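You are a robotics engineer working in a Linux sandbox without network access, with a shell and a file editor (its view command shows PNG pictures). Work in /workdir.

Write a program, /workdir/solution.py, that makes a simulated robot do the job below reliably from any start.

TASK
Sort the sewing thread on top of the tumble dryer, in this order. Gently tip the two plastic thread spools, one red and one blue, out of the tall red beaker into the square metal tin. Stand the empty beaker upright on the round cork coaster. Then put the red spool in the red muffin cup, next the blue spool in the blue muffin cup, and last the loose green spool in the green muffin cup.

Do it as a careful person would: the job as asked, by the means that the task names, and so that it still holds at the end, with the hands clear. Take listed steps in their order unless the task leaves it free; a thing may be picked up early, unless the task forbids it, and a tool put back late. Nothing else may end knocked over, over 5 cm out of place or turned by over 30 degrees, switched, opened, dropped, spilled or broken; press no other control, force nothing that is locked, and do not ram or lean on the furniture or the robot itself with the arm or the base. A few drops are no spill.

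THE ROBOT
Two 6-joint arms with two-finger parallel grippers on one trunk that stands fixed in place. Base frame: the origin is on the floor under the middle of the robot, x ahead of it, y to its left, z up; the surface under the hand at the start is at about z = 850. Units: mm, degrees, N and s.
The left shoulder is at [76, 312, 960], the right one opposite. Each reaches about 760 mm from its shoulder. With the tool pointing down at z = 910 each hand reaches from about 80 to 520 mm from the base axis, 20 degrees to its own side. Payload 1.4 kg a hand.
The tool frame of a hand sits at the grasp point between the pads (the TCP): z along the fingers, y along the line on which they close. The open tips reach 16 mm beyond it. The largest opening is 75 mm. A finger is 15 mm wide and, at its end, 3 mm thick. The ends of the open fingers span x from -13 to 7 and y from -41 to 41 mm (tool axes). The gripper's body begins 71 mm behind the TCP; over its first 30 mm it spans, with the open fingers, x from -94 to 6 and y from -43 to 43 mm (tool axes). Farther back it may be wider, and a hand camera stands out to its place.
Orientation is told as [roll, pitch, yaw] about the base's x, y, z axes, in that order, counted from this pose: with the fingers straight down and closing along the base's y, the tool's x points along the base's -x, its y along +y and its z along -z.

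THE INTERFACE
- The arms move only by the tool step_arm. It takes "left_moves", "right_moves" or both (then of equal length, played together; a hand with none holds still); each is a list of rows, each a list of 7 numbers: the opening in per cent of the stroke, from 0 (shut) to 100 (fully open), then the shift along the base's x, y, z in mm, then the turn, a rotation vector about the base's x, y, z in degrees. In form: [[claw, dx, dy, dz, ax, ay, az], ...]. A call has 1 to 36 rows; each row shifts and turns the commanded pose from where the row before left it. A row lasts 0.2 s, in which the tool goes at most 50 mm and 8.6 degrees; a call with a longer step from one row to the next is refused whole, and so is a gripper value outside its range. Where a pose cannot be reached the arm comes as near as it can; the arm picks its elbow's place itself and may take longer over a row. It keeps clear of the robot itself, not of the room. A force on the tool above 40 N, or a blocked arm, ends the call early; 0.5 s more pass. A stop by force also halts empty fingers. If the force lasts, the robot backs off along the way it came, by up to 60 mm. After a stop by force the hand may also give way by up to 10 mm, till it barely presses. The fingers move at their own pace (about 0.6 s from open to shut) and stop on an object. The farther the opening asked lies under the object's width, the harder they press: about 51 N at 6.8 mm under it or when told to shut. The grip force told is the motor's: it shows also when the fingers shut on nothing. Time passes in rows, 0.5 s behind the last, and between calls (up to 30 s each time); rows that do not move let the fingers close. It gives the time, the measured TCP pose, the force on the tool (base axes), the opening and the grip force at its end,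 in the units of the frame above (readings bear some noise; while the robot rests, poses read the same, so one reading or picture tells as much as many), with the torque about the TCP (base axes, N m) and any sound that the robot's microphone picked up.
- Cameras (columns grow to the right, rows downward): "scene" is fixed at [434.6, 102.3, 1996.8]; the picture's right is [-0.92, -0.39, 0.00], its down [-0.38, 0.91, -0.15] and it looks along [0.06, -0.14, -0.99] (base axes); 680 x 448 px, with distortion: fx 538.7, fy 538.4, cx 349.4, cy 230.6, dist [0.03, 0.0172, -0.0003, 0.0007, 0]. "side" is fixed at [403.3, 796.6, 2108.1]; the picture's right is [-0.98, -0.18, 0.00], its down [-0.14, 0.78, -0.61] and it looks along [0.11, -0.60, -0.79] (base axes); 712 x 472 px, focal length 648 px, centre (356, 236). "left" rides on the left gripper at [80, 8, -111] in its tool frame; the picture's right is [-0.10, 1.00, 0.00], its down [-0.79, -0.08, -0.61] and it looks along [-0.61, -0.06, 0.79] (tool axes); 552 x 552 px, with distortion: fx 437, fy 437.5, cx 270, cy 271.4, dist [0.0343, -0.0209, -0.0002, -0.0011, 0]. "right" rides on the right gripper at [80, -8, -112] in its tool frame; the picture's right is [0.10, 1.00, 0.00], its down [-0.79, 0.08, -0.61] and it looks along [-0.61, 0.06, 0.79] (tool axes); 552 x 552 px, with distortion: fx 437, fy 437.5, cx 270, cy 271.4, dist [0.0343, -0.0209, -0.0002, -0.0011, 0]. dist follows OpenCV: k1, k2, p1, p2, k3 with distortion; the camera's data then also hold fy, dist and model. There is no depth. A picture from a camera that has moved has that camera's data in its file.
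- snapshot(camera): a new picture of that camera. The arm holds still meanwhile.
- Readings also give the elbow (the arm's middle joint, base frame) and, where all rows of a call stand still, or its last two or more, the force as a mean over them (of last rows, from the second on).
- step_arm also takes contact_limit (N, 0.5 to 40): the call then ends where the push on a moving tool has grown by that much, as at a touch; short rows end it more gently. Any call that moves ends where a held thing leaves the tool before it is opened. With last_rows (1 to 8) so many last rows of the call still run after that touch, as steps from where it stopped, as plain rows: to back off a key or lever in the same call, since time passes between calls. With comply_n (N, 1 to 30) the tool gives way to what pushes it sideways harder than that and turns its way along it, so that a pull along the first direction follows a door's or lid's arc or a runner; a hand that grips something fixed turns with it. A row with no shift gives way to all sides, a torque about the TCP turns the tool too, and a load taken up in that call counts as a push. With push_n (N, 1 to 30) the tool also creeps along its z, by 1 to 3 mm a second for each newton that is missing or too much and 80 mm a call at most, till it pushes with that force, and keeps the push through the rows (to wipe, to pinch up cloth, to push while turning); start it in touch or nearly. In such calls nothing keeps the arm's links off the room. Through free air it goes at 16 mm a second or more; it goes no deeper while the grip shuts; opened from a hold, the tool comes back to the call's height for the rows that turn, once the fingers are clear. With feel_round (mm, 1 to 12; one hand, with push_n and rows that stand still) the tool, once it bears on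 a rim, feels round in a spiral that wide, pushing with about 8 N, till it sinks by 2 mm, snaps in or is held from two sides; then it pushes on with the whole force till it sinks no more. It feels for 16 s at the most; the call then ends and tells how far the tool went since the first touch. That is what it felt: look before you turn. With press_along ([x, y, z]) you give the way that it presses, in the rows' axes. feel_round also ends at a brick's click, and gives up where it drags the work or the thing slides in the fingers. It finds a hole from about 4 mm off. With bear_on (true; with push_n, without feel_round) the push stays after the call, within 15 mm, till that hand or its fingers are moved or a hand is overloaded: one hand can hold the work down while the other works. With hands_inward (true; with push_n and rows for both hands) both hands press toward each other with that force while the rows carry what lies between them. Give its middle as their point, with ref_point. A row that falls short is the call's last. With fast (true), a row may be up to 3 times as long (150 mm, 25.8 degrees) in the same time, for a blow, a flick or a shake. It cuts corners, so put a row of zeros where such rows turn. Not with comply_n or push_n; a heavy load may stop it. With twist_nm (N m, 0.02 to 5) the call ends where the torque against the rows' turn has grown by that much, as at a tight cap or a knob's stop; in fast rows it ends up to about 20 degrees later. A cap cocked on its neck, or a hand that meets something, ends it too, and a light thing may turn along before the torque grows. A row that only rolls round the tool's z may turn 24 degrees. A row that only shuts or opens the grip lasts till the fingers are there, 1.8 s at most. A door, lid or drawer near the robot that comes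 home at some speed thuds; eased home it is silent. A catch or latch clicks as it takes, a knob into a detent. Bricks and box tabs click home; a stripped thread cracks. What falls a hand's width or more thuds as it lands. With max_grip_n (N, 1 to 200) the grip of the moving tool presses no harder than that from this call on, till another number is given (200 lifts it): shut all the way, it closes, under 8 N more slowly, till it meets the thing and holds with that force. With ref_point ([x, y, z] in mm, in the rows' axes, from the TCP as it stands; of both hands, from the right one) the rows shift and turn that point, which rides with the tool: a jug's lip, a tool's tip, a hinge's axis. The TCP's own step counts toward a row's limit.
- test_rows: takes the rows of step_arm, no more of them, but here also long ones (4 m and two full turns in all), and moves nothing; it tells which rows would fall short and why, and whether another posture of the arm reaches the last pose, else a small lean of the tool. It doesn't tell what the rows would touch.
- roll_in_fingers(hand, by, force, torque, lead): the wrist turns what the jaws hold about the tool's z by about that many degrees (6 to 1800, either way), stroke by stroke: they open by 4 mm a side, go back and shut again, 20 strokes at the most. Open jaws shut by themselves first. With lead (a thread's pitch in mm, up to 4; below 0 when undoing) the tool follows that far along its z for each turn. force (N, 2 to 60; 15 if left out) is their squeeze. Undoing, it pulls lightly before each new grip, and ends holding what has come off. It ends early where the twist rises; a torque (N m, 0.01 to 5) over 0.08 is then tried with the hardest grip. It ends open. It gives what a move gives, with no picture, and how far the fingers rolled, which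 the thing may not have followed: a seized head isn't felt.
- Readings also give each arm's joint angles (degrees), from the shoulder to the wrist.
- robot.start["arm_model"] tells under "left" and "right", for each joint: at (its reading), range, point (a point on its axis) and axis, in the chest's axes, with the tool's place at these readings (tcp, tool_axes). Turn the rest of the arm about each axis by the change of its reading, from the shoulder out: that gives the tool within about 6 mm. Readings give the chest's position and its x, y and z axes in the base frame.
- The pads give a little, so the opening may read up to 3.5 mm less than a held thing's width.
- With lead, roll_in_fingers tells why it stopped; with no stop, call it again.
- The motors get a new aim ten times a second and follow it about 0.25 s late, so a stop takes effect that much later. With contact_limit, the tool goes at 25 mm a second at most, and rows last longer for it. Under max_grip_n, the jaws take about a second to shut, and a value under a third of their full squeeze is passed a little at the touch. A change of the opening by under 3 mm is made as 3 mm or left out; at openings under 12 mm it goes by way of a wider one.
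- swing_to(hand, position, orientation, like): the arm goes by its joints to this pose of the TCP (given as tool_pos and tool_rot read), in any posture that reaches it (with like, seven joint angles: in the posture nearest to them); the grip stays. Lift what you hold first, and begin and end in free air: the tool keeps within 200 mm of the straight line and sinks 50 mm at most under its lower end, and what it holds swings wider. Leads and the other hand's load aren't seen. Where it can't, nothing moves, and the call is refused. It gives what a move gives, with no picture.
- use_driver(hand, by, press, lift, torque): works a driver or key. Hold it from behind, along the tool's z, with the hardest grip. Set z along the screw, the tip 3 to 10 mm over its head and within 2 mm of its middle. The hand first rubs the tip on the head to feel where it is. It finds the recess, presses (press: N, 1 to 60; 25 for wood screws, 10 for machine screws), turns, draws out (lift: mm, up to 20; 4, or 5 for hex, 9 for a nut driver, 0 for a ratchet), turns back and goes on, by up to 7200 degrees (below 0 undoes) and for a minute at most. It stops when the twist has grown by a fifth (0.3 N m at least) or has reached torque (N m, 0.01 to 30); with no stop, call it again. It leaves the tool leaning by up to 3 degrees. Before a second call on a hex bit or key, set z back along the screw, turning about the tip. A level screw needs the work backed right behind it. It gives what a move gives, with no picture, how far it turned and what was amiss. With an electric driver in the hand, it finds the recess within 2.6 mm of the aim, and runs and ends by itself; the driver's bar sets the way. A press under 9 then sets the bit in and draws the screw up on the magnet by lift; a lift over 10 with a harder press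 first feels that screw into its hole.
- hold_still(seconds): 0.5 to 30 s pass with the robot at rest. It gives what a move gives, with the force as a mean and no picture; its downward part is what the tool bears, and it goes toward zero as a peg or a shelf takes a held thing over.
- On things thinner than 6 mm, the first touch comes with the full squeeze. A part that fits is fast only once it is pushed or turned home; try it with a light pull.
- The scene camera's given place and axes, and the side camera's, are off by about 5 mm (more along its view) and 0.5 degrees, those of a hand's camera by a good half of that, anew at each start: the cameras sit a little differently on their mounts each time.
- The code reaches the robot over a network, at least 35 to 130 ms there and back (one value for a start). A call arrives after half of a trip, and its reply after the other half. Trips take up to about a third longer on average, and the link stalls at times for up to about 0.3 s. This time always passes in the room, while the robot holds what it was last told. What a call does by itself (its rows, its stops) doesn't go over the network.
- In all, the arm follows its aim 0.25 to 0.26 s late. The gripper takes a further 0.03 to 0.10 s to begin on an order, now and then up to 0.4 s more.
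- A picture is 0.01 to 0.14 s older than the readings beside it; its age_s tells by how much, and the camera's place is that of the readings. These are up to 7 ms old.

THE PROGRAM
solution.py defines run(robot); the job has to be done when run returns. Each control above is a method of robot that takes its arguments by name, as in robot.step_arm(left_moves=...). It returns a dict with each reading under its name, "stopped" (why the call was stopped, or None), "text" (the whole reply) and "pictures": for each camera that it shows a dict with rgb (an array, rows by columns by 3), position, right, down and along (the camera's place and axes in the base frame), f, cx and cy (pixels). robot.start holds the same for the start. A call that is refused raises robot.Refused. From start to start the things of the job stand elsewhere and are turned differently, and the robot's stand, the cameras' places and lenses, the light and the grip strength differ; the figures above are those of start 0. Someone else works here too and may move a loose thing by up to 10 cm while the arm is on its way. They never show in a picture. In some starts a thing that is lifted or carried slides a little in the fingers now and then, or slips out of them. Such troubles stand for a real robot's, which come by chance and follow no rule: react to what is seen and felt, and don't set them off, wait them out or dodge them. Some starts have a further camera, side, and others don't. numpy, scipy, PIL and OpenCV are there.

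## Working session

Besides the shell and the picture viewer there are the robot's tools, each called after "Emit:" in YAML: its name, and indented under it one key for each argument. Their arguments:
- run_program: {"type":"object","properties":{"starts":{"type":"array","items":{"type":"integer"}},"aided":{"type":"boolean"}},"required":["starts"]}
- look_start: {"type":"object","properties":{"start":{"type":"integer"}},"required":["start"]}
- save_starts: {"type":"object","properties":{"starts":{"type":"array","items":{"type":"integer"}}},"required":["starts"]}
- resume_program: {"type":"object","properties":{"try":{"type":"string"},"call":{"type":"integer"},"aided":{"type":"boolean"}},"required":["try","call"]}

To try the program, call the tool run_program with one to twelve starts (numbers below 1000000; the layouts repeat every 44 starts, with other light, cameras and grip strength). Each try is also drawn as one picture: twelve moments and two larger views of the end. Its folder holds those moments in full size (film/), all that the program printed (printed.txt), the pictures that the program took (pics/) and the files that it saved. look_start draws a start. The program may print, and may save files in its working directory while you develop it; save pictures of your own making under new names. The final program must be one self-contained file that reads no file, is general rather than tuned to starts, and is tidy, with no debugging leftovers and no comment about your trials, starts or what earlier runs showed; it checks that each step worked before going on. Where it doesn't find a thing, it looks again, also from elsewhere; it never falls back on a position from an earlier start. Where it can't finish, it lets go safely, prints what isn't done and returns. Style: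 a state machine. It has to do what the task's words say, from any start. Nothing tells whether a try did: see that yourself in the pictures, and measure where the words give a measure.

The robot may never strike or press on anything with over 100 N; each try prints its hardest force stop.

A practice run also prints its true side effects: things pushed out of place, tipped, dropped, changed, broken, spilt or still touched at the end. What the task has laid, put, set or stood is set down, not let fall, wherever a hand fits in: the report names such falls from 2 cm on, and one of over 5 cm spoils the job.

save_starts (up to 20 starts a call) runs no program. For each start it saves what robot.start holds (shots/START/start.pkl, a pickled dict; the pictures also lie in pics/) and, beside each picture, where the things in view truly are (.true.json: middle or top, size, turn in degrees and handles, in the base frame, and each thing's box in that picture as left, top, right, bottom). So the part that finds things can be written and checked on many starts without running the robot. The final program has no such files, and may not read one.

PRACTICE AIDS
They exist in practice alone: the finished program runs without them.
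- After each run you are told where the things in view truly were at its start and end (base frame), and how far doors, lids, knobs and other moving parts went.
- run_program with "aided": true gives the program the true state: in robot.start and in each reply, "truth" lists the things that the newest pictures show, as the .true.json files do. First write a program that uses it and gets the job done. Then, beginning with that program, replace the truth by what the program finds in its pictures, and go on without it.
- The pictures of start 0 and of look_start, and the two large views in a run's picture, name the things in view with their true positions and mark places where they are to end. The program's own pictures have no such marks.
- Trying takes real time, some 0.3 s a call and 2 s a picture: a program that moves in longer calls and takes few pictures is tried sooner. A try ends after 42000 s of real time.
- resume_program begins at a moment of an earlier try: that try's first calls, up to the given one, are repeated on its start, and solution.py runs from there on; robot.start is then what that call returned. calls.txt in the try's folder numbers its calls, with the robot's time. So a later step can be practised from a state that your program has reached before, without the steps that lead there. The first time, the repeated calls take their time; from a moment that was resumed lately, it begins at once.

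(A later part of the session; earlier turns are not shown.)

```bash
cd /workdir; wc -l src/*.py; cat src/p1*.py src/p2*.py src/p5*.py
```

```text
  164 src/p1_geometry.py
  145 src/p2_models.py
  184 src/p3_vision.py
  347 src/p4_scene.py
  126 src/p5_arm.py
  398 src/p6_planner.py
  462 src/p7_job.py
 1826 total
from collections import Counter, namedtuple
from heapq import merge
from itertools import islice

import cv2
import numpy as np
from scipy.spatial.transform import Rotation

# ----------------------------------------------------------------------------------------------
# Geometry. Units are mm and degrees; a pose is a 4 x 4 matrix, and poses may come in stacks.
# ----------------------------------------------------------------------------------------------

UP = np.array([0.0, 0.0, 1.0])


def turn(axis, degrees):
    """Pose that turns about the x, y or z axis (0, 1 or 2)."""
    angle = np.radians(np.asarray(degrees, float))
    i, j = (axis + 1) % 3, (axis + 2) % 3
    pose = np.tile(np.eye(4), angle.shape + (1, 1))
    pose[..., i, i] = pose[..., j, j] = np.cos(angle)
    pose[..., j, i] = np.sin(angle)
    pose[..., i, j] = -np.sin(angle)
    return pose


def shift(*offset):
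    """Pose that shifts by x, y, z or by a vector."""
    offset = np.stack(np.broadcast_arrays(*offset), -1) if len(offset) == 3 else np.asarray(offset[0])
    pose = np.tile(np.eye(4), offset.shape[:-1] + (1, 1))
    pose[..., :3, 3] = offset
    return pose


def nudge(twist):
    """Pose from a shift and a rotation vector."""
    pose = shift(twist[..., :3])
    pose[..., :3, :3] = Rotation.from_rotvec(twist[..., 3:], degrees=True).as_matrix()
    return pose


def inverse(pose):
    return np.linalg.inv(pose)


def origin(pose):
    return pose[..., :3, 3]


def moved(pose, points):
    """Points (n x 3) carried by a pose or by each of a stack of poses."""
    return points @ np.swapaxes(pose[..., :3, :3], -1, -2) + pose[..., None, :3, 3]


def step_between(start, end):
    """Shift and rotation vector, in base axes, that lead from one pose to another."""
    rotation = Rotation.from_matrix(end[:3, :3] @ start[:3, :3].T)
    return np.r_[origin(end) - origin(start), rotation.as_rotvec(degrees=True)]


def norm(vectors):
    return np.linalg.norm(vectors, axis=-1)


def unit(vectors):
    return vectors / (norm(vectors)[..., None] + 1e-9)


def ramp(values, low, high):
    return np.clip((values - low) / (high - low), 0.0, 1.0)


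def tilt(pose):
    """Angle between a pose's z axis and the vertical."""
    return np.degrees(np.arccos(np.clip(pose[..., 2, 2], -1, 1)))


def aim(heading, pitch, roll=0.0):
    """Tool turned to a heading, pitched down from level and rolled; camera beneath at no roll."""
    return turn(2, heading) @ turn(1, 90.0 + np.asarray(pitch)) @ turn(2, roll)


def grid(*axes):
    """All combinations of the values, as one flat array for each axis."""
    return [a.ravel() for a in np.meshgrid(*axes, indexing="ij")]


def ring(radius, height, count=20):
    angle = np.arange(count) * 2 * np.pi / count
    return np.c_[radius * np.cos(angle), radius * np.sin(angle), np.full(count, float(height))]


def along(corners, spacing):
    """Points along a polyline, at most the spacing apart."""
    corners = np.asarray(corners, float)
    pieces = [np.linspace(a, b, int(norm(b - a) / spacing) + 1, endpoint=False)
              for a, b in zip(corners, corners[1:])]
    return np.vstack(pieces + [corners[-1:]])


# ----------------------------------------------------------------------------------------------
# Arm kinematics
# ----------------------------------------------------------------------------------------------

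SIDE = {"left": 1.0, "right": -1.0}
UPPER_ARM, FOREARM, FOREARM_BEND, WRIST_LINK = 264.0, 252.24, 13.76, 74.0
WRIST_TO_TCP = shift(44.0, 0.0, 166.3)
JOINT_LOW = np.array([-140.0, -80.0, 15.0, -86.0, 5.0, -116.5])
JOINT_HIGH = np.array([140.0, 112.0, 170.0, 86.5, 175.0, 116.5])


def arm_foot(hand):
    return np.array([60.0, 300.0 * SIDE[hand], 960.0])


def arm_frames(hand, joints):
    """Poses of the shoulder, elbow, forearm's end, wrist and TCP."""
    side, q = SIDE[hand], np.moveaxis(np.asarray(joints, float), -1, 0)
    shoulder = shift(arm_foot(hand)) @ turn(2, -side * q[0]) @ shift(20.0, 0.0, 0.0) @ turn(1, q[1])
    elbow = shoulder @ shift(0.0, 0.0, UPPER_ARM) @ turn(1, q[2] - FOREARM_BEND)
    forearm = elbow @ shift(0.0, 0.0, FOREARM) @ turn(1, q[3] + FOREARM_BEND)
    wrist = forearm @ shift(0.0, 0.0, WRIST_LINK) @ turn(0, side * (90.0 - q[4]))
    return shoulder, elbow, forearm, wrist, wrist @ turn(2, -side * q[5]) @ WRIST_TO_TCP


def tool_pose(hand, joints):
    return arm_frames(hand, joints)[-1]


def solve_joints(hand, pose):
    """Joint angles for tool poses, and the reach to spare (negative where out of reach)."""
    side = SIDE[hand]
    wrist = origin(pose @ inverse(WRIST_TO_TCP)) - arm_foot(hand)
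    heading = np.degrees(np.arctan2(wrist[..., 1], wrist[..., 0]))
    in_plane = turn(2, -heading) @ pose
    pitch = np.degrees(np.arctan2(in_plane[..., 0, 2], in_plane[..., 2, 2])) % 360
    yaw = -np.degrees(np.arcsin(np.clip(in_plane[..., 1, 2], -1, 1)))
    rolled = turn(0, -yaw) @ turn(1, -pitch) @ in_plane
    roll = np.degrees(np.arctan2(rolled[..., 1, 0], rolled[..., 0, 0]))
    out = norm(wrist[..., :2]) - 20.0 - WRIST_LINK * np.sin(np.radians(pitch))
    up = wrist[..., 2] - WRIST_LINK * np.cos(np.radians(pitch))
    span = np.hypot(out, up)
    bend = np.arccos(np.clip((span**2 - UPPER_ARM**2 - FOREARM**2) / (2 * UPPER_ARM * FOREARM), -1, 1))
    lean = np.arctan2(out, up) - np.arctan2(FOREARM * np.sin(bend), UPPER_ARM + FOREARM * np.cos(bend))
    second, third = np.degrees(lean), np.degrees(bend) + FOREARM_BEND
    joints = [-side * heading, second, third, pitch - second - third, 90.0 - side * yaw, -side * roll]
    return np.stack(joints, -1), UPPER_ARM + FOREARM - span


def read_pose(reply, hand):
    pose = shift(np.asarray(reply[hand + "_tool_pos"], float))
    pose[:3, :3] = Rotation.from_euler("xyz", reply[hand + "_tool_rot"], degrees=True).as_matrix() * [-1, 1, -1]
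    return pose


def read_joints(reply, hand):
    """The six joint angles, refined within their rounding by the finer reading of the tool."""
    rounded = np.delete(np.asarray(reply[hand + "_joint angles"], float), 2)
    return np.clip(solve_joints(hand, read_pose(reply, hand))[0], rounded - 0.06, rounded + 0.06)


def bearing(hand, spot):
    """Heading from an arm's foot to a spot."""
    return np.degrees(np.arctan2(spot[1] - arm_foot(hand)[1], spot[0] - arm_foot(hand)[0]))


# ----------------------------------------------------------------------------------------------
# Shapes of the things and of the hand
# ----------------------------------------------------------------------------------------------

TOP = 850.0
BEAKER_HEIGHT, BEAKER_FOOT, BEAKER_MOUTH = 130.0, 30.0, 39.8
CUP_HEIGHT, CUP_FOOT, CUP_MOUTH, CUP_FLOOR = 30.5, 22.2, 33.0, 3.0
SPOOL_HALF, SPOOL_FLANGE, SPOOL_WAIST = 20.0, 13.9, 11.9
COASTER_HEIGHT, COASTER_RADIUS = 5.0, 44.7
TIN_HEIGHT, TIN_HALF, TIN_CORNER, TIN_WALL = 50.0, 100.0, 12.0, 4.0
STROKE = 75.0


def cone(low, high, low_radius, high_radius, rings=2, count=32):
    return np.vstack([ring(radius, height, count) for radius, height in
                      np.linspace([low_radius, low], [high_radius, high], rings)])


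def tin_rim(height):
    corner = ring(TIN_CORNER, height, 16)[:5] + [TIN_HALF - TIN_CORNER, TIN_HALF - TIN_CORNER, 0.0]
    corners = moved(turn(2, [0, 90, 180, 270]), corner).reshape(-1, 3)
    return along(np.vstack([corners, corners[:1]]), 20.0)[:-1]


# Each shape is a union of convex parts. A spool's origin is its middle, the others' their foot.
PARTS = {
    "beaker": [cone(0.0, BEAKER_HEIGHT, BEAKER_FOOT, BEAKER_MOUTH, rings=6)],
    "cup": [cone(0.0, CUP_HEIGHT, CUP_FOOT, CUP_MOUTH)],
    "coaster": [cone(0.0, COASTER_HEIGHT, COASTER_RADIUS, COASTER_RADIUS)],
    "tin": [np.vstack([tin_rim(0.0), tin_rim(TIN_HEIGHT)])],
    "spool": [cone(-SPOOL_HALF, 2.8 - SPOOL_HALF, SPOOL_FLANGE, SPOOL_FLANGE),
              cone(SPOOL_HALF - 2.8, SPOOL_HALF, SPOOL_FLANGE, SPOOL_FLANGE),
              cone(2.0 - SPOOL_HALF, SPOOL_HALF - 2.0, SPOOL_WAIST, SPOOL_WAIST)],
}
# A few corners of each shape, for quick work on many poses.
SKETCH = {
    "beaker": cone(0.0, BEAKER_HEIGHT, BEAKER_FOOT, BEAKER_MOUTH, count=16),
    "cup": cone(0.0, CUP_HEIGHT, CUP_FOOT, CUP_MOUTH, count=16),
    "coaster": cone(0.0, COASTER_HEIGHT, COASTER_RADIUS, COASTER_RADIUS, count=16),
    "tin": np.array(grid([-TIN_HALF, TIN_HALF], [-TIN_HALF, TIN_HALF], [0.0, TIN_HEIGHT])).T,
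    "spool": cone(-SPOOL_HALF, SPOOL_HALF, SPOOL_FLANGE, SPOOL_FLANGE, count=12),
}
SKIN = {
    "beaker": cone(0.0, BEAKER_HEIGHT, BEAKER_FOOT, BEAKER_MOUTH, rings=12, count=16),
    "spool": cone(-SPOOL_HALF, SPOOL_HALF, SPOOL_FLANGE, SPOOL_FLANGE, rings=5, count=12),
    "tin": np.vstack([tin_rim(3.0), tin_rim(28.0), tin_rim(TIN_HEIGHT)]),
}
TIN_FACE = np.array(grid([TIN_HALF], np.linspace(-TIN_HALF, TIN_HALF, 21), [0.0, TIN_HEIGHT])).T


def outside(sideways, upwards):
    """Signed distance to a solid from the distances to its side and to its end."""
    return (np.hypot(np.maximum(sideways, 0), np.maximum(upwards, 0))
            + np.minimum(np.maximum(sideways, upwards), 0))


def beyond_tin_wall(points):
    """Level distance from the tin's wall, negative inside; the points are in the tin's frame."""
    straight = TIN_HALF - TIN_CORNER
    return outside(np.abs(points[..., 0]) - straight, np.abs(points[..., 1]) - straight) - TIN_CORNER


def distance_to(kind, points):
    """Signed distance to a shape of points given in its frame."""
    radius, z = np.hypot(points[..., 0], points[..., 1]), points[..., 2]
    if kind == "tin":
        wall = np.abs(beyond_tin_wall(points) + TIN_WALL / 2) - TIN_WALL / 2
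        return outside(wall, z - TIN_HEIGHT)
    if kind == "cup":
        wall = np.abs(radius + 0.7 - np.interp(z, [0, CUP_HEIGHT], [CUP_FOOT, CUP_MOUTH])) - 0.7
        return np.minimum(outside(wall, z - CUP_HEIGHT), outside(radius - CUP_FOOT, z - CUP_FLOOR))
    if kind == "beaker":
        wall = radius - np.interp(z, [0, BEAKER_HEIGHT], [BEAKER_FOOT, BEAKER_MOUTH])
        return outside(wall, np.abs(z - BEAKER_HEIGHT / 2) - BEAKER_HEIGHT / 2)
    if kind == "coaster":
        return outside(radius - COASTER_RADIUS, z - COASTER_HEIGHT)
    return outside(radius - SPOOL_FLANGE, np.abs(z) - SPOOL_HALF)


# A finger's edges in the tool frame, y counted outwards from its pad.
FINGER_EDGES = [
    [(7, 0, -70), (7, 0, 16), (-7, 0, 16), (-45, 3, -20), (-100, 3, -60)],
    [(7, 32, -70), (7, 21.5, -45), (7, 7.5, -11.5), (7, 3, 16), (-7, 3, 16), (-45, 7, -20), (-100, 18, -66)],
]
FINGER = np.vstack([along(edge, 4.5) for edge in FINGER_EDGES])
PALM = np.array(grid(np.linspace(-94, 6, 9), np.linspace(-43, 43, 7), [-71.0])).T
# Balls (x, y, z, radius) that cover the gripper's body, the camera and the camera's stick.
BODY_BALLS = np.array([(-44, 0, -105, 31), (-44, 0, -140, 31), (-44, 0, -175, 42), (87, 0, -118, 18),
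                       (87, 9, -118, 16), (87, -9, -118, 16), (55, 0, -118, 9), (35, 0, -118, 9),
                       (15, 0, -118, 9), (-5, 0, -118, 9)], float)


def fingers(gap):
    return [(FINGER + [0.0, gap / 2, 0.0]) * [1.0, side, 1.0] for side in (1.0, -1.0)]


def hand_solids(gap):
    return fingers(gap) + [PALM * [1.0, 1.5, 1.0] + [4.0, 0.0, 0.0]]


def hand_balls(gap):
    points = np.vstack(fingers(gap) + [PALM])
    return np.vstack([np.c_[points, np.zeros(len(points))], BODY_BALLS])


def held_balls(kind, hold, radius=0.0):
    """Balls on the skin of a held thing; a negative radius lets it touch others."""
    points = moved(hold, SKIN[kind])
    return np.c_[points, np.full(len(points), radius)]


def finger_outline():
    """Points on the edges of the open fingers that the hand's camera sees, and their directions."""
    corners = np.array([(7, 58.77, -45), (7, 44.75, -11.52), (7, 40.08, 15.08), (7, 37.29, 15.08),
                        (-5.19, 37.29, 15.08), (-45, 40.37, -20)])
    points, directions = [], []
    for side in (1.0, -1.0):
        mirrored = corners * [1.0, side, 1.0]
        for start, end, count in zip(mirrored, mirrored[1:], (8, 6, 1, 4, 8)):
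            points.append(np.linspace(start, end, count + 2)[1:-1])
            directions.append(np.tile(side * unit(end - start), (count, 1)))
    return np.vstack(points), np.vstack(directions)


class Thing:
    """A loose thing; once located, its place (x, y, yaw) is kept in the belief under its name."""

    def __init__(self, name, kind, colour):
        self.name, self.kind, self.colour = name, kind, colour
        self.rest = shift(0.0, 0.0, TOP)
        self.located, self.missing, self.seen_near, self.sought = False, False, False, True
        self.hint = None

    def pose_at(self, place):
        return shift(place[..., 0], place[..., 1], 0.0) @ turn(2, place[..., 2]) @ self.rest

    @property
    def lying(self):
        return tilt(self.rest) > 45


def spool_rest(lying):
    return shift(SPOOL_FLANGE * UP) @ turn(1, 90.0) if lying else shift(SPOOL_HALF * UP)


# ----------------------------------------------------------------------------------------------
# Moving an arm with soft joints
# ----------------------------------------------------------------------------------------------

# A pace is the greatest step of a row, in mm and in degrees.
BRISK, STEADY, GENTLE, RAKING, TIPPING = (36.0, 7.0), (20.0, 5.0), (7.0, 2.5), (4.0, 2.0), (4.0, 0.15)
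USUAL_TRAIL = np.array([0.22, 0.58, 0.48, 0.38, 0.33, 0.32])


class Setback(Exception):
    """A step did not go as planned, and the state machine has to take stock."""


def dense(knots, spacing=0.6):
    """Joint angles along a path that is straight in the joints between the knots."""
    return along(knots, spacing)


class Arm:
    """Drives one arm along joint paths, leading each joint by as much as it trails its command."""

    def __init__(self, robot, scene, hand):
        self.robot, self.scene, self.hand = robot, scene, hand
        self.command = read_pose(robot.start, hand)
        self.lead = np.zeros(6)
        self.trail = {1: USUAL_TRAIL.copy(), -1: -USUAL_TRAIL}
        self.held, self.hold = None, None
        self.note(robot.start)
        self.claw = min(100.0, 100.0 * self.gap / STROKE)

    def note(self, reply):
        self.joints = read_joints(reply, self.hand)
        self.gap = float(reply[self.hand + "_finger_gap"])

    @property
    def pose(self):
        return self.scene.tool(self.hand, self.joints)

    def is_at(self, joints):
        miss = step_between(tool_pose(self.hand, self.joints), tool_pose(self.hand, joints))
        return norm(miss[:3]) < 16 and norm(miss[3:]) < 5

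    def is_behind(self, joints):
        """Whether the tool comes to the pose of the joint angles by going straight ahead."""
        miss = step_between(np.eye(4), inverse(tool_pose(self.hand, self.joints)) @ tool_pose(self.hand, joints))
        return norm(miss[:2]) < 14 and -10 < miss[2] < 110 and norm(miss[3:]) < 5

    def balls(self, gap=None, touch=0.0):
        """The hand and what it holds, which may sink into other things by touch."""
        balls = hand_balls(self.gap if gap is None else gap)
        return np.vstack([balls, held_balls(self.held.kind, self.hold, -touch)]) if self.held else balls

    def send(self, poses, **options):
        """Commands the poses, one to a row; raises Setback if the robot stops short."""
        for first in range(0, len(poses), 36):
            batch = [self.command, *poses[first:first + 36]]
            rows = [[self.claw, *step_between(a, b).tolist()] for a, b in zip(batch, batch[1:])]
            reply = self.robot.step_arm(**{self.hand + "_moves": rows}, **options)
            self.note(reply)
            self.command = batch[-1]
            trouble = reply.get("stopped") or next((key for key in reply if "out of reach" in key), None)
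            if trouble:
                self.command, self.lead = read_pose(reply, self.hand), np.zeros(6)
                raise Setback(f"the {self.hand} arm stopped: {trouble}")

    def follow(self, knots, pace=BRISK, free=True, **options):
        """Eases along a path of joint angles; in free air it learns how far the joints trail."""
        start = self.joints
        path = dense([start, *knots])
        poses = tool_pose(self.hand, path)
        turns = Rotation.from_matrix(poses[1:, :3, :3] @ np.swapaxes(poses[:-1, :3, :3], 1, 2)).magnitude()
        effort = np.maximum(norm(np.diff(origin(poses), axis=0)) / pace[0], np.degrees(turns) / pace[1])
        done = np.r_[0.0, np.cumsum(effort + 1e-9)]
        speed = np.minimum(np.arange(1, int(done[-1]) + 4), 3.0)
        speed = np.minimum(speed, speed[::-1])
        speed = np.insert(speed, len(speed) // 2, [speed.max()] * int(speed.sum() < speed.max() * done[-1]))
        stops = np.cumsum(speed) / speed.sum() * done[-1]
        aims = np.stack([np.interp(stops, done, angles) for angles in path.T], -1)
        anchor, way, commands = start.copy(), np.zeros(6), []
        for i, joints in enumerate(aims):
            ahead = aims[min(i + 1, len(aims) - 1)] - anchor
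            going = np.abs(ahead) > 0.05
            way, anchor = np.where(going, np.sign(ahead), way), np.where(going, joints, anchor)
            lead = np.select([way > 0, way < 0], [self.trail[1], self.trail[-1]], self.lead)
            commands.append(joints + lead)
        self.send(self.bridged(tool_pose(self.hand, np.array(commands))), **options)
        self.lead = commands[-1] - self.joints
        if free:
            surprise = np.clip(self.lead - lead, -1.0, 1.0)
            for direction, trail in self.trail.items():
                trail += surprise * np.select([way == direction, way == -direction], [1.0, 0.4], 0.0)
                np.clip(trail, -2.5, 2.5, out=trail)

    def bridged(self, poses):
        """The poses, with more between any two that lie too far apart for one row."""
        result = [self.command]
        for pose in poses:
            start = result[-1]
            step = step_between(start, pose)
            count = int(max(norm(step[:3]) / 48.0, norm(step[3:]) / 8.3)) + 1
            for share in np.arange(1, count + 1) / count:
                between = nudge(step * share)
                between[:3, :3], between[:3, 3] = between[:3, :3] @ start[:3, :3], origin(between) + origin(start)
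                result.append(between)
        return result[1:]

    def settle(self, joints, within, free=True):
        """Corrects the arm until its tool is within some mm of where the joint angles put it."""
        for _ in range(4 if free else 1):
            miss = step_between(tool_pose(self.hand, self.joints), tool_pose(self.hand, joints))
            if norm(miss[:3]) < within and norm(miss[3:]) < within:
                break
            self.follow([joints], GENTLE, free)

    def wait(self, seconds):
        self.note(self.robot.hold_still(seconds=seconds))

    def open(self, gap=STROKE):
        self.claw = min(100.0, 100.0 * gap / STROKE)
        self.send([self.command] * 2)

    def close(self, force):
        self.claw = 0.0
        self.send([self.command] * 5, max_grip_n=force)
```

```bash
cd /workdir; cat src/p6*.py
```

```text
# ----------------------------------------------------------------------------------------------
# Planning: clear paths, viewpoints, grips, the pour and places to set things down
# ----------------------------------------------------------------------------------------------

AMPLE, BATCH = 30.0, 400
COUNTER_HEIGHT = 66.0
# Heights are known best, so room above a floor counts several times; a lying spool rolls aside.
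FLOOR_EASE, SHOVE = 4.0, 6.0
GRIP_DEPTH, RELEASE, PRESS, RAKE_STROKE = 6.0, 6.0, 2.5, 28.0
RUN_OUT, RUN_WORTH, SLIDING_TILT = 150.0, 0.25, 112.0
RAISE = np.array([0.0, -1.0, 0.0, 1.0, 0.0, 0.0])
Move = namedtuple("Move", "pose joints way sequel room merit gap")


class Planner:
    """Chooses among many candidate poses by reach, clearance and merit."""

    def __init__(self, scene):
        self.scene = scene
        self.outlooks = {}

    def room_at(self, points, radii, skip=()):
        """Distance of balls from the top, the counter beside it and the things, up to AMPLE."""
        height = points[..., 2] - TOP - radii
        counter = outside(self.scene.counter_edge - points[..., 1], points[..., 2] - TOP - COUNTER_HEIGHT)
        room = np.minimum(np.minimum(FLOOR_EASE * height, counter - radii), AMPLE)
        radii = np.broadcast_to(radii, room.shape)
        for thing in self.scene.things:
            if thing.located and thing not in skip:
                pose = self.scene.pose(thing)
                corners = moved(pose, SKETCH[thing.kind])
                gaps = np.maximum(corners.min(0) - points, points - corners.max(0))
                near = np.maximum(np.maximum(gaps[..., 0], gaps[..., 1]), gaps[..., 2]) < np.maximum(room, 0) + radii
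                local = moved(inverse(pose), points[near])
                distance = distance_to(thing.kind, local) - radii[near]
                if thing is self.scene.tin:
                    distance = np.minimum(distance, np.maximum(FLOOR_EASE * (height[near] - TIN_WALL), beyond_tin_wall(local)))
                elif thing.kind == "spool" and thing.lying:
                    shoved = distance_to("spool", np.abs(local) + [0.0, SHOVE, 0.0]) - radii[near]
                    distance = np.maximum(distance, np.minimum(0.3 * shoved, shoved))
                room[near] = np.minimum(room[near], distance)
        return room

    def room(self, arm, joints, balls, skip=()):
        """Least clearance of the hand, its load and the forearm at each set of joint angles."""
        hand = moved(self.scene.tool(arm.hand, joints), balls[:, :3])
        _, elbow, forearm, wrist, _ = map(origin, arm_frames(arm.hand, joints))
        links = np.stack([(elbow + forearm) / 2, (elbow + 3 * forearm) / 4, forearm, wrist], -2)
        radii = np.r_[balls[:, 3], np.full(4, 48.0)]
        return self.room_at(np.concatenate([hand, links], -2), radii, skip).min(-1)

    def ascent(self, arm, joints, balls):
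        """Ever higher postures above a first one, as far as the way up is clear, and the room at each."""
        chain, rooms = [joints], [self.room(arm, joints[None], balls)[0]]
        for rise in (25.0, 25.0, 30.0, 40.0, 50.0, 60.0):
            upright, possible = self.scene.joints(arm.hand, shift(rise * UP) @ self.scene.tool(arm.hand, chain[-1]))
            reared = np.clip(chain[-1] + rise / 6 * RAISE, np.minimum(JOINT_LOW, joints), np.maximum(JOINT_HIGH, joints))
            higher = upright if possible and upright[2] > 30 else reared
            room = self.room(arm, dense([chain[-1], higher], 1.0), balls)
            if room.min() < min(rooms[0] - 2.0, 6.0):
                break
            chain.append(higher)
            rooms.append(room[-1])
        return chain, np.array(rooms)

    def route(self, arm, goal, gap=None):
        """The shortest clear path to a goal among those that rise first and sink last, or None."""
        balls = arm.balls(gap)
        (up, up_rooms), (down, down_rooms) = self.ascent(arm, arm.joints, balls), self.ascent(arm, goal, balls)
        for i, j in sorted(np.ndindex(len(up), len(down)), key=sum):
            path = dense([up[i], down[j]], 1.2)
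            tool = origin(tool_pose(arm.hand, path))
            need = np.minimum(up_rooms[i] + 0.25 * norm(tool - tool[0]), down_rooms[j] + 0.25 * norm(tool - tool[-1]))
            if (self.room(arm, path, balls) >= np.minimum(need - 1.0, 20.0)).all():
                return up[1:i + 1] + down[j::-1]
        return None

    def way_out(self, arm, offsets, skip=()):
        """Joint angles at the first of some offsets of the tool to which the way is as clear as any."""
        joints, possible = self.scene.joints(arm.hand, shift(np.array(offsets)) @ arm.pose)
        goals = [*joints[possible], arm.joints + 6 * RAISE]
        rooms = [self.room(arm, dense([arm.joints, goal], 0.5), arm.balls(), skip).clip(None, 5.0) for goal in goals]
        scores = [room.min() + room[len(room) // 3:].min() - 0.3 * rank for rank, room in enumerate(rooms)]
        return goals[np.argmax(scores)]

    def moves(self, arm, poses, merit, balls, need, entries=None, sequel=(), skip=(), enough=10.0, gap=None):
        """Yields the poses that can be had, best first.

        Each comes with the first clear way in among entries(pose), which are chains of offsets,
        and with the joint angles for the offsets of the sequel, which has to be clear as well.
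        """
        joints, reachable = self.scene.joints(arm.hand, poses)
        cramped = ramp(np.minimum(joints - JOINT_LOW, JOINT_HIGH - joints), 6.0, 0.0).sum(-1)
        lined_up = ramp(norm(norm(poses[:, :3, :3] - arm.pose[:3, :3])), 0.14, 0.07)
        merit = merit - 1.5 * cramped - 0.01 * norm(joints - arm.joints) + 2.0 * lined_up
        order = np.flatnonzero(reachable)
        order = order[np.argsort(-merit[order])]
        waiting = []
        for first in range(0, len(order), BATCH):
            batch = order[first:first + BATCH]
            batch = batch[self.room(arm, joints[batch], balls[::-7], skip) >= need]
            room = self.room(arm, joints[batch], balls, skip)
            waiting += [(merit[i] + min(r, enough), i, r) for i, r in zip(batch, room) if r >= need]
            waiting.sort()
            rivals = merit[order[first + BATCH]] + enough if first + BATCH < len(order) else -np.inf
            while waiting and waiting[-1][0] >= rivals:
                worth, index, clearance = waiting.pop()
                for entry in entries(poses[index]) if entries else [[0 * UP]]:
                    way, possible = self.scene.joints(arm.hand, shift(np.array([*entry, 0 * UP, *sequel])) @ poses[index])
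                    if possible.all() and self.room(arm, dense(way), balls, skip).min() >= min(clearance - 1, need + 2):
                        yield Move(poses[index], joints[index], way[:len(entry)], way[len(entry) + 1:], clearance, worth, gap)
                        break

    def sight_room(self, cameras, target):
        """How far the lines from a target to some cameras keep from whatever else might hide it."""
        rays = target + unit(cameras - target)[:, None] * np.arange(25.0, 140.0, 4.0)[:, None]
        aimed_at = [thing for thing in self.scene.things if thing.located and thing is not self.scene.tin
                    and norm(self.scene.spot(thing) - target[:2]) < 10]
        return self.room_at(rays, 0.0, aimed_at).min(-1)

    def lookout(self, arm, move, thing):
        """Joint angles at or somewhat behind a move's entry from which the hand's camera sees a spool."""
        if thing.kind != "spool":
            return move.way[0]
        entry, target = self.scene.tool(arm.hand, move.way[0]), origin(self.scene.pose(thing))
        poses = entry @ shift(0.0, 0.0, np.arange(0.0, -101.0, -20.0))
        joints, possible = self.scene.joints(arm.hand, poses)
        clear = self.room(arm, joints, arm.balls(move.gap)) > min(move.room, 3.0)
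        usable = np.cumprod(possible & clear)
        view = self.sight_room(origin(poses @ self.scene.eye(arm.hand)), target).clip(None, 11.0)
        return joints[np.argmax(usable * (view + 20 - 0.3 * np.arange(len(poses))))]

    def viewpoints(self, arm, target, distance, avoid=()):
        """Places from which the hand's camera has a target in the free upper half of its picture."""
        heading, pitch, roll, away = grid(np.arange(-45, 46, 15), np.arange(40, 91, 8), [-35, 0, 35],
                                          distance * np.array([0.85, 1.0, 1.2, 1.5, 1.9]))
        eye = self.scene.eye(arm.hand)
        turned = aim(bearing(arm.hand, target) + heading, pitch, roll)
        sight = moved(turned, eye[:3, :3].T[2:] - 0.22 * eye[:3, :3].T[1:2])[:, 0]
        cameras = target - unit(sight) * away[:, None]
        poses = shift(cameras - origin(turned @ eye)) @ turned
        steep = np.degrees(np.arcsin(-unit(sight)[:, 2]))
        merit = (0.25 * np.minimum(steep, 55) - 12 * np.abs(np.log(away / distance)) - 0.02 * np.abs(roll)
                 + 0.6 * np.minimum(self.sight_room(cameras, target), 18))
        for earlier in avoid:
            merit -= 20 * ramp(norm(cameras - earlier), 130.0, 30.0)
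        return self.moves(arm, poses, merit, arm.balls(), 25.0)

    def beaker_grips(self, arm):
        """Side grips on the beaker's lower half, as level as the camera beneath the hand allows."""
        foot = origin(self.scene.pose(self.scene.beaker))
        heading, pitch, height = grid(np.arange(-45, 46, 5), [22, 24, 26, 29], [52, 56, 60, 64])
        poses = shift(foot + height[:, None] * UP) @ aim(bearing(arm.hand, foot) + heading, pitch)
        palm = distance_to("beaker", moved(shift(-foot) @ poses, PALM)).min(-1)
        merit = 2 * np.minimum(palm, 5.0) - 0.4 * pitch - 0.25 * height - 0.05 * np.abs(heading)
        return self.moves(arm, poses, merit, hand_balls(STROKE), 3.0, skip=[self.scene.beaker], enough=16.0,
                          gap=STROKE, entries=lambda pose: [np.outer([-62, -30], unit(pose[:3, 2] * [1, 1, k])) for k in (0.5, 1)])

    def beaker_stands(self, arm, foot):
        """Poses that stand the held beaker upright with its foot at a point."""
        ahead = moved(inverse(arm.hold), np.array([[0.0, 0.0, 0.0], [0.0, 0.0, 1.0]]))
        facing = np.degrees(np.arctan2(*(ahead[1] - ahead[0])[1::-1]))
        heading = np.arange(-60.0, 61.0, 5.0)
        poses = shift(foot) @ turn(2, bearing(arm.hand, foot) + heading - facing) @ inverse(arm.hold)
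        return self.moves(arm, poses, -0.05 * np.abs(heading), arm.balls(touch=12.0), 0.0, enough=16.0,
                          entries=lambda pose: [[11 * UP]])

    def relief(self, margin):
        """Heights of everything on the top, grown by a margin, in cells of 2 mm."""
        x, y = np.meshgrid(np.arange(0.0, 1200.0, 2.0), np.arange(-700.0, 700.0, 2.0), indexing="ij")
        heights = np.where(y > self.scene.counter_edge - margin, COUNTER_HEIGHT, 0.0)
        for thing in self.scene.things:
            if thing.located:
                pose = self.scene.pose(thing)
                corners = moved(pose, SKETCH[thing.kind])
                if thing is self.scene.tin:
                    beyond = beyond_tin_wall(moved(inverse(pose), np.stack([x, y, 0 * x], -1)))
                    heights = np.maximum(heights, (beyond < 0) * TIN_WALL)
                    covered = np.abs(beyond + TIN_WALL / 2) < margin + TIN_WALL / 2
                else:
                    covered = np.hypot(x - pose[0, 3], y - pose[1, 3]) < norm(corners[:, :2] - pose[:2, 3]).max() + margin
                heights = np.maximum(heights, covered * (corners[:, 2].max() - TOP))
        return TOP + heights + margin

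    def pours(self, arm, tilts):
        """Yields joint paths that roll the held beaker through the tilts over the tin, its lip low."""
        relief, balls, tin = self.relief(7.0), arm.balls(), self.scene.pose(self.scene.tin)
        big = balls[balls[:, 3] > 0]
        points = np.vstack([balls[::2, :3], (big[:, None, :3] + 0.7 * big[:, None, 3:] * CUBE).reshape(-1, 3)])

        def lowered(turned, lip, spot):
            """Tool poses with the lip over the spot and as low as there is room for, and the lip's height."""
            poses = shift(spot - np.einsum("...ij,...j->...i", turned[..., :3, :3], lip)) @ turned
            placed = moved(poses, points)
            cells = ((placed[..., :2] + [1.0, 701.0]) / 2).astype(int).clip(0, np.array(relief.shape) - 1)
            rise = (relief[cells[..., 0], cells[..., 1]] - placed[..., 2]).max(-1)
            return shift(rise[..., None] * UP) @ poses, rise

        heading, pitch, way = grid(bearing(arm.hand, origin(tin)) + np.arange(-72, 73, 8), np.arange(-5, 41, 5), [-1, 1])
        rolls = np.arange(0.0, 181.0, 2.0)
        reached = np.maximum.accumulate(tilt(aim(0.0, pitch[:, None], way[:, None] * rolls) @ arm.hold), 1)
        rolls = way[:, None] * np.array([np.interp(tilts, row, rolls) for row in reached])
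        turned = aim(heading[:, None], pitch[:, None], rolls)[reached[:, -1] > tilts[-1]]
        beaker = turned[:, -1] @ arm.hold
        lips = moved(arm.hold, BEAKER_HEIGHT * UP - BEAKER_MOUTH * unit(beaker[:, 2, :3] * [1, 1, 0]))
        which, across, down = grid(np.arange(len(turned)), np.arange(-56, 57, 14), np.arange(-56, 57, 14))
        spots = moved(tin, np.c_[across, down, 0 * across])
        fan = moved(turn(2, [-25, 0, 25]), unit(beaker[which, :3, 2] * [1, 1, 0]) @ tin[:3, :3])[..., :2]
        run = ((TIN_HALF - np.sign(fan) * np.c_[across, down]) / (np.abs(fan) + 1e-6)).min(-1).clip(None, RUN_OUT).mean(0)
        ends = spots + 60 * unit(beaker[which, :3, 2] * [1, 1, 0])
        reach = norm(ends[:, :2] - arm_foot("right")[:2])
        hopeful = run > 0.6 * RUN_OUT
        which, spots, run, reach = which[hopeful], spots[hopeful], run[hopeful], reach[hopeful]
        poses, last = lowered(turned[which, -1], lips[which], spots)
        early = lowered(turned[which, np.searchsorted(tilts, SLIDING_TILT)], lips[which], spots)[1]
        joints, reachable = self.scene.joints(arm.hand, poses)
        merit = (RUN_WORTH * run - 0.4 * np.maximum(early, last) - 0.1 * last - 0.15 * np.maximum(reach - 570, 0)
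                 - 0.03 * np.abs(joints[:, 4] - 90))
        for i in np.argsort(-merit)[reachable[np.argsort(-merit)]][:300]:
            poses, rise = lowered(turned[which[i]], lips[which[i]], spots[i])
            spare = np.maximum.accumulate((rise + 15 * ramp(tilts, 100, 60))[::-1])[::-1] - rise
            joints, reachable = self.scene.joints(arm.hand, shift(spare[:, None] * UP) @ poses)
            if reachable.all():
                yield joints

    def tin_shift(self, reach):
        """The shift that brings the tin's middle nearest to a reach from the right arm, as far as there is room."""
        scene, foot = self.scene, arm_foot("right") * [1, 1, 0]
        pose = scene.pose(scene.tin)
        others = [thing for thing in scene.things if thing.located and not scene.in_tin(thing)]
        front = min([pose[0, 3] - 40, *(moved(scene.pose(thing), SKETCH[thing.kind])[:, 0].min() for thing in others)])
        inside = [thing for thing in scene.things if thing not in others]
        shifts = ring(1.0, 0.0, 36)[:, None] * np.arange(0.0, 261.0, 10.0)[:, None]
        room = self.room_at(moved(pose, tin_rim(20.0)) + shifts[..., None, :], 0.0, inside).min(-1)
        middles = origin(pose) * [1, 1, 0] + shifts
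        free = np.cumprod((room >= np.minimum(room[:, :1] - 0.5, 14.0)) & (middles[..., 0] >= front + 40), 1)
        cost = np.maximum(norm(middles - foot) - reach, 0) + 0.3 * norm(shifts) + 0.5 * np.abs(shifts[..., 1]) + 1e3 * (1 - free)
        return shifts.reshape(-1, 3)[cost.argmin()]

    def tin_drags(self, arm, offset):
        """Pinches on the tin's wall by which it can be slid by an offset."""
        pose = self.scene.pose(self.scene.tin)
        wall, place, way, pitch = grid([0, 90, 180, 270], np.arange(-75, 76, 15), [90, -90], np.arange(34, 83, 6))
        poses = pose @ turn(2, wall) @ shift(TIN_HALF - TIN_WALL / 2, place, TIN_HEIGHT - 8.0) @ aim(way, pitch)
        lever = np.abs(np.cross(unit(offset), origin(poses) - origin(pose))[:, 2])
        for move in self.moves(arm, poses, -0.03 * lever, hand_balls(30.0), 4.0, gap=30.0, enough=8.0,
                               entries=lambda at: steep_entries(at, 50.0, 28.0)):
            path, possible = self.scene.joints(arm.hand, shift(along([0 * UP, offset], 12.0)) @ move.pose)
            riders = [thing for thing in self.scene.things if self.scene.in_tin(thing)]
            if possible.all() and self.room(arm, path, hand_balls(0.0), riders).min() > 3.0:
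                yield move._replace(sequel=path)

    def spool_grips(self, arm, spool, cup):
        """Yields grips on a spool, best first, rated also by how low they can let it go in a cup."""
        pose, yaw = self.scene.pose(spool), self.scene.belief[spool.name][2]
        floor = moved(pose, SKETCH["spool"])[:, 2].min()
        inward = 8 * unit((origin(self.scene.pose(self.scene.tin)) - origin(pose)) * [1, 1, 0])
        inward *= self.scene.in_tin(spool)
        lengthwise = np.array([1.0, 0.0, 0.0]) if spool.lying else UP

        def tool(heading, pitch, slide, skew=0.0, lean=0.0, side=0.0):
            return (shift(origin(pose)) @ turn(2, heading) @ shift(np.multiply.outer(slide, lengthwise)) @ turn(2, skew)
                    @ turn(0, lean) @ aim(0.0, pitch) @ shift(0.0, side, -GRIP_DEPTH))

        def grips(width, gap, headings, pitches, slides, skews=(0,), leans=(0,), sides=(0,)):
            outlooks = np.array([[self.outlook(arm, cup, seated(inverse(tool(headings[0], pitch, slide)) @ pose), width)
                                  for slide in slides] for pitch in pitches])
            heading, skew, lean, side, i, j = grid(headings, skews, leans, sides, range(len(pitches)), range(len(slides)))
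            poses = tool(heading, np.array(pitches)[i], np.array(slides)[j], skew, lean, side)
            between = np.array(grid([-7.0, 7.0], np.linspace(-gap / 2, gap / 2, 11), [16.0])).T
            rise = np.maximum(floor + 2.0 - moved(poses, between * [1, 1 + 6 / gap, 1])[..., 2].min(-1), 0.0)
            poses = shift(rise[:, None] * UP) @ poses
            shallow = rise * (1.0 if width == thick else 0.5)
            merit = (outlooks[i, j] - 0.05 * np.abs(lean) - 0.08 * np.abs(skew) - 0.1 * np.abs(side) - 0.15 * shallow
                     - 0.5 * np.maximum(shallow - 4, 0) - 0.06 * np.abs(np.array(slides)[j]))
            usable = (self.room_at(moved(poses, between), 0.0, [spool]).min(-1) > 0) & (shallow < 8) & np.isfinite(merit)
            return self.moves(arm, poses[usable], merit[usable], hand_balls(gap), -0.5, enough=6.0, gap=gap,
                              entries=lambda at: [[far + inward, near] for far, near in steep_entries(at, 48.0, 22.0)])

        thick, long = 2 * SPOOL_FLANGE, 2 * SPOOL_HALF
        if spool.lying:
            pitches, slides, lengthways = np.arange(42, 92, 7), (-6, 0, 6), (yaw, yaw + 180)
            kinds = [grips(thick, thick + 18, lengthways, pitches, slides, (-24, -12, 0, 12, 24), (-10, 0, 10), (-4, 0, 4)),
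                     grips(thick, thick + 8, lengthways, pitches, slides, (-20, -10, 0, 10, 20), (-20, -10, 0, 10, 20),
                           (-6, -4, -2, 0, 2, 4, 6)),
                     grips(long, long + 14, (yaw + 90, yaw - 90), pitches, (0,), (-16, -8, 0, 8, 16), (-10, 0, 10), (-3, 0, 3))]
        else:
            headings = bearing(arm.hand, origin(pose)) + np.arange(-90, 91, 15)
            kinds = [grips(thick, gap, headings, np.arange(36, 91, 9), (1, 6, 11)) for gap in (thick + 22, thick + 10)]
        return merge(*kinds, key=lambda move: -move.merit)

    def outlook(self, arm, cup, hold, width):
        """The merit of the best drop into a cup with a given hold; remembered while the cup stays."""
        spot, known = self.outlooks.get(cup, (np.inf, {}))
        if norm(self.scene.spot(cup) - spot) > 8:
            spot, known = self.outlooks[cup] = self.scene.spot(cup), {}
        key = (*origin(hold).round(), *np.round(20 * hold[:3, 2] * np.sign(hold[:3, 2] @ [0.1, 1, 1])))
        if key not in known:
            known[key] = next((move.merit for move in self.cup_drops(arm, cup, hold, width, rough=True)), -np.inf)
        return known[key]

    def cup_drops(self, arm, cup, hold, width, rough=False):
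        """Poses that hold a spool just above a cup's floor, with room to open the fingers."""
        floor = origin(self.scene.pose(cup)) + CUP_FLOOR * UP
        heading, pitch, roll = grid(bearing(arm.hand, floor) + np.array([0] if rough else [-30, -15, 0, 15, 30]),
                                    np.arange(6, 85, 6), np.arange(-60, 61, 30 if rough else 15))
        turned = aim(heading, pitch, roll)
        skin = moved(turned @ hold, SKIN["spool"])
        middle = origin(turned @ hold)
        low = np.average(skin, 1, np.broadcast_to(np.exp(-skin[..., 2:] / 12), skin.shape))
        anchor = np.c_[(middle + low)[:, :2] / 2, skin[..., 2].min(-1)]
        which, height, short = grid(np.arange(len(turned)), [5, 8, 11, 14, 18, 22, 28, 35], [0, 4, 8])
        back = unit((arm_foot(arm.hand) - floor) * [1, 1, 0])
        poses = shift(floor + height[:, None] * UP + short[:, None] * back - anchor[which]) @ turned[which]
        slant = np.minimum(tilt(turned @ hold), 180 - tilt(turned @ hold))
        rest = SPOOL_FLANGE + (SPOOL_HALF - SPOOL_FLANGE) * ramp(slant, 30, 15)
        fall = poses[:, 2, 3] + (middle[:, 2] - rest)[which] - floor[2]
        merit = -0.15 * fall - 0.55 * np.maximum(fall - 14, 0) - 0.03 * np.abs(roll[which]) - 0.5 * short - 1.5
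        balls = np.vstack([hand_balls(width + RELEASE), held_balls("spool", hold)])
        return self.moves(arm, poses, merit, balls, 1.5, entries=lambda at: steep_entries(at, 36.0, 14.0), enough=6.5)

    def freedom(self, spool):
        """Mean free distance round a spool, less what it lies beyond the right arm's easy reach."""
        middle, rays, steps = origin(self.scene.pose(spool)), ring(1.0, 0.0, 16), np.arange(0.0, 57.0, 2.0)
        extent = ((moved(self.scene.pose(spool), SKETCH["spool"]) - middle) @ rays.T).max(0)
        blocked = self.room_at(middle + rays[:, None] * steps[:, None], 0.0, [spool]) < 1.0
        free = np.where(blocked.any(1), steps[blocked.argmax(1)] - extent, AMPLE).clip(None, AMPLE)
        return free.mean() - 0.2 * max(norm(middle[:2] - arm_foot("right")[:2]) - 600, 0)

    def rake_ways(self, wanted, spools):
        """Spools and directions in which raking them gives the wanted spool more freedom, with that gain."""
        def worth():
            return sum(self.freedom(spool) * (1.0 if spool is wanted else 0.4) for spool in spools)

        belief, now, found = self.scene.belief, worth(), []
        for spool in spools:
            block, place = belief.blocks[spool.name], belief[spool.name]
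            for way in moved(turn(2, place[2]), ring(1.0, 0.0, 4 if spool.lying else 8)):
                gains = []
                for share in (0.4, 1.0):
                    belief.mean[block[:2]] = place[:2] + share * RAKE_STROKE * way[:2]
                    gains.append(worth() - now)
                belief.mean[block] = place
                if min(gains) > 0.3:
                    found.append((np.mean(gains), spool, way))
        return sorted(found, key=lambda option: -option[0])

    def rakes(self, arm, spool, way):
        """Yields poses from which a fingertip, set behind or on a spool, takes it along a direction."""
        pose = self.scene.pose(spool)
        floor, summit = np.sort(moved(pose, SKETCH["spool"])[:, 2])[[0, -1]]

        def top(points):
            x, y, z = np.moveaxis(moved(inverse(pose), points), -1, 0)
            if not spool.lying:
                return np.where(np.hypot(x, y) < SPOOL_FLANGE + 1, summit, floor + 8)
            radius = np.where(np.abs(z) > SPOOL_HALF - 3, SPOOL_FLANGE, SPOOL_WAIST)
            flank = pose[2, 3] + np.sqrt(np.maximum(radius**2 - y**2, 0))
            return np.where((np.abs(y) < radius) & (np.abs(z) < SPOOL_HALF + 1), flank, floor + 8)

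        def entries(at, gap):
            over = max(summit + 3 - moved(at, np.vstack(fingers(gap)))[:, 2].min(), 6.0)
            return [[far + 8 * way, near] for far, near in steep_entries(at, over + 24, over)]

        def strokes(gap, finger):
            heading, pitch, lean = grid(bearing(arm.hand, origin(pose)) + np.arange(-75, 76, 12.5), np.arange(38, 87, 8),
                                        np.arange(-24, 25, 12))
            turned = turn(2, heading) @ turn(0, lean) @ aim(0.0, pitch)
            which, behind, beside = grid(np.arange(len(turned)), [1, 3, 5, 7, 9, 11, 15, 19, 25], [-7, 0, 7])
            corner = moved(turned, np.array([[7.0, finger * gap / 2, 16.0]]))[which, 0]
            poses = shift(origin(pose) - np.outer(behind, way) + np.outer(beside, np.cross(UP, way)) - corner) @ turned[which]
            reachable = self.scene.joints(arm.hand, poses)[1]
            poses, lean = poses[reachable], lean[which][reachable]
            tips = moved(poses, np.vstack(fingers(gap))[np.tile(FINGER[:, 2] > 6, 2)])
            heights = np.array([(top(tips + ahead * way) - tips[..., 2]).max(-1) for ahead in (0, 3, 6, 10)])
            touching = tips[..., 2].min(-1) + heights > floor + 9
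            catch = heights.max(0) - heights[0]
            merit = 1.3 * np.minimum(catch, 7.0) + np.minimum(heights[1:] - heights[0], 0.0).mean(0) - 0.03 * np.abs(lean)
            usable = touching.any(0) & (merit > -2.0)
            poses = shift(np.outer(heights[0] - PRESS, UP)) @ poses
            return self.moves(arm, poses[usable], merit[usable], hand_balls(gap), -1.0, lambda at: entries(at, gap),
                              [RAKE_STROKE * way, RAKE_STROKE * way + 30 * UP], [spool], enough=3.0, gap=gap)

        return merge(strokes(38.0, 1), strokes(38.0, -1), strokes(0.0, 0), key=lambda move: -move.merit)


def steep_entries(pose, far, near):
    """Ways in from straight above, else from farther and farther back along the fingers."""
    return [np.outer([far, near], unit(UP - back * pose[:3, 2])) for back in (0.0, 0.4, 1.2)]


def seated(hold):
    """A spool's pose in the tool frame once the pads have centred it and squared it up."""
    axis = hold[:3, 2] * ([0, 1, 0] if abs(hold[1, 2]) > 0.75 else [1, 0, 1])
    return shift(origin(hold) * [1, 0, 1]) @ turn(2, np.degrees(np.arctan2(axis[1], axis[0]))) @ turn(
        1, np.degrees(np.arccos(unit(axis)[2])))
```

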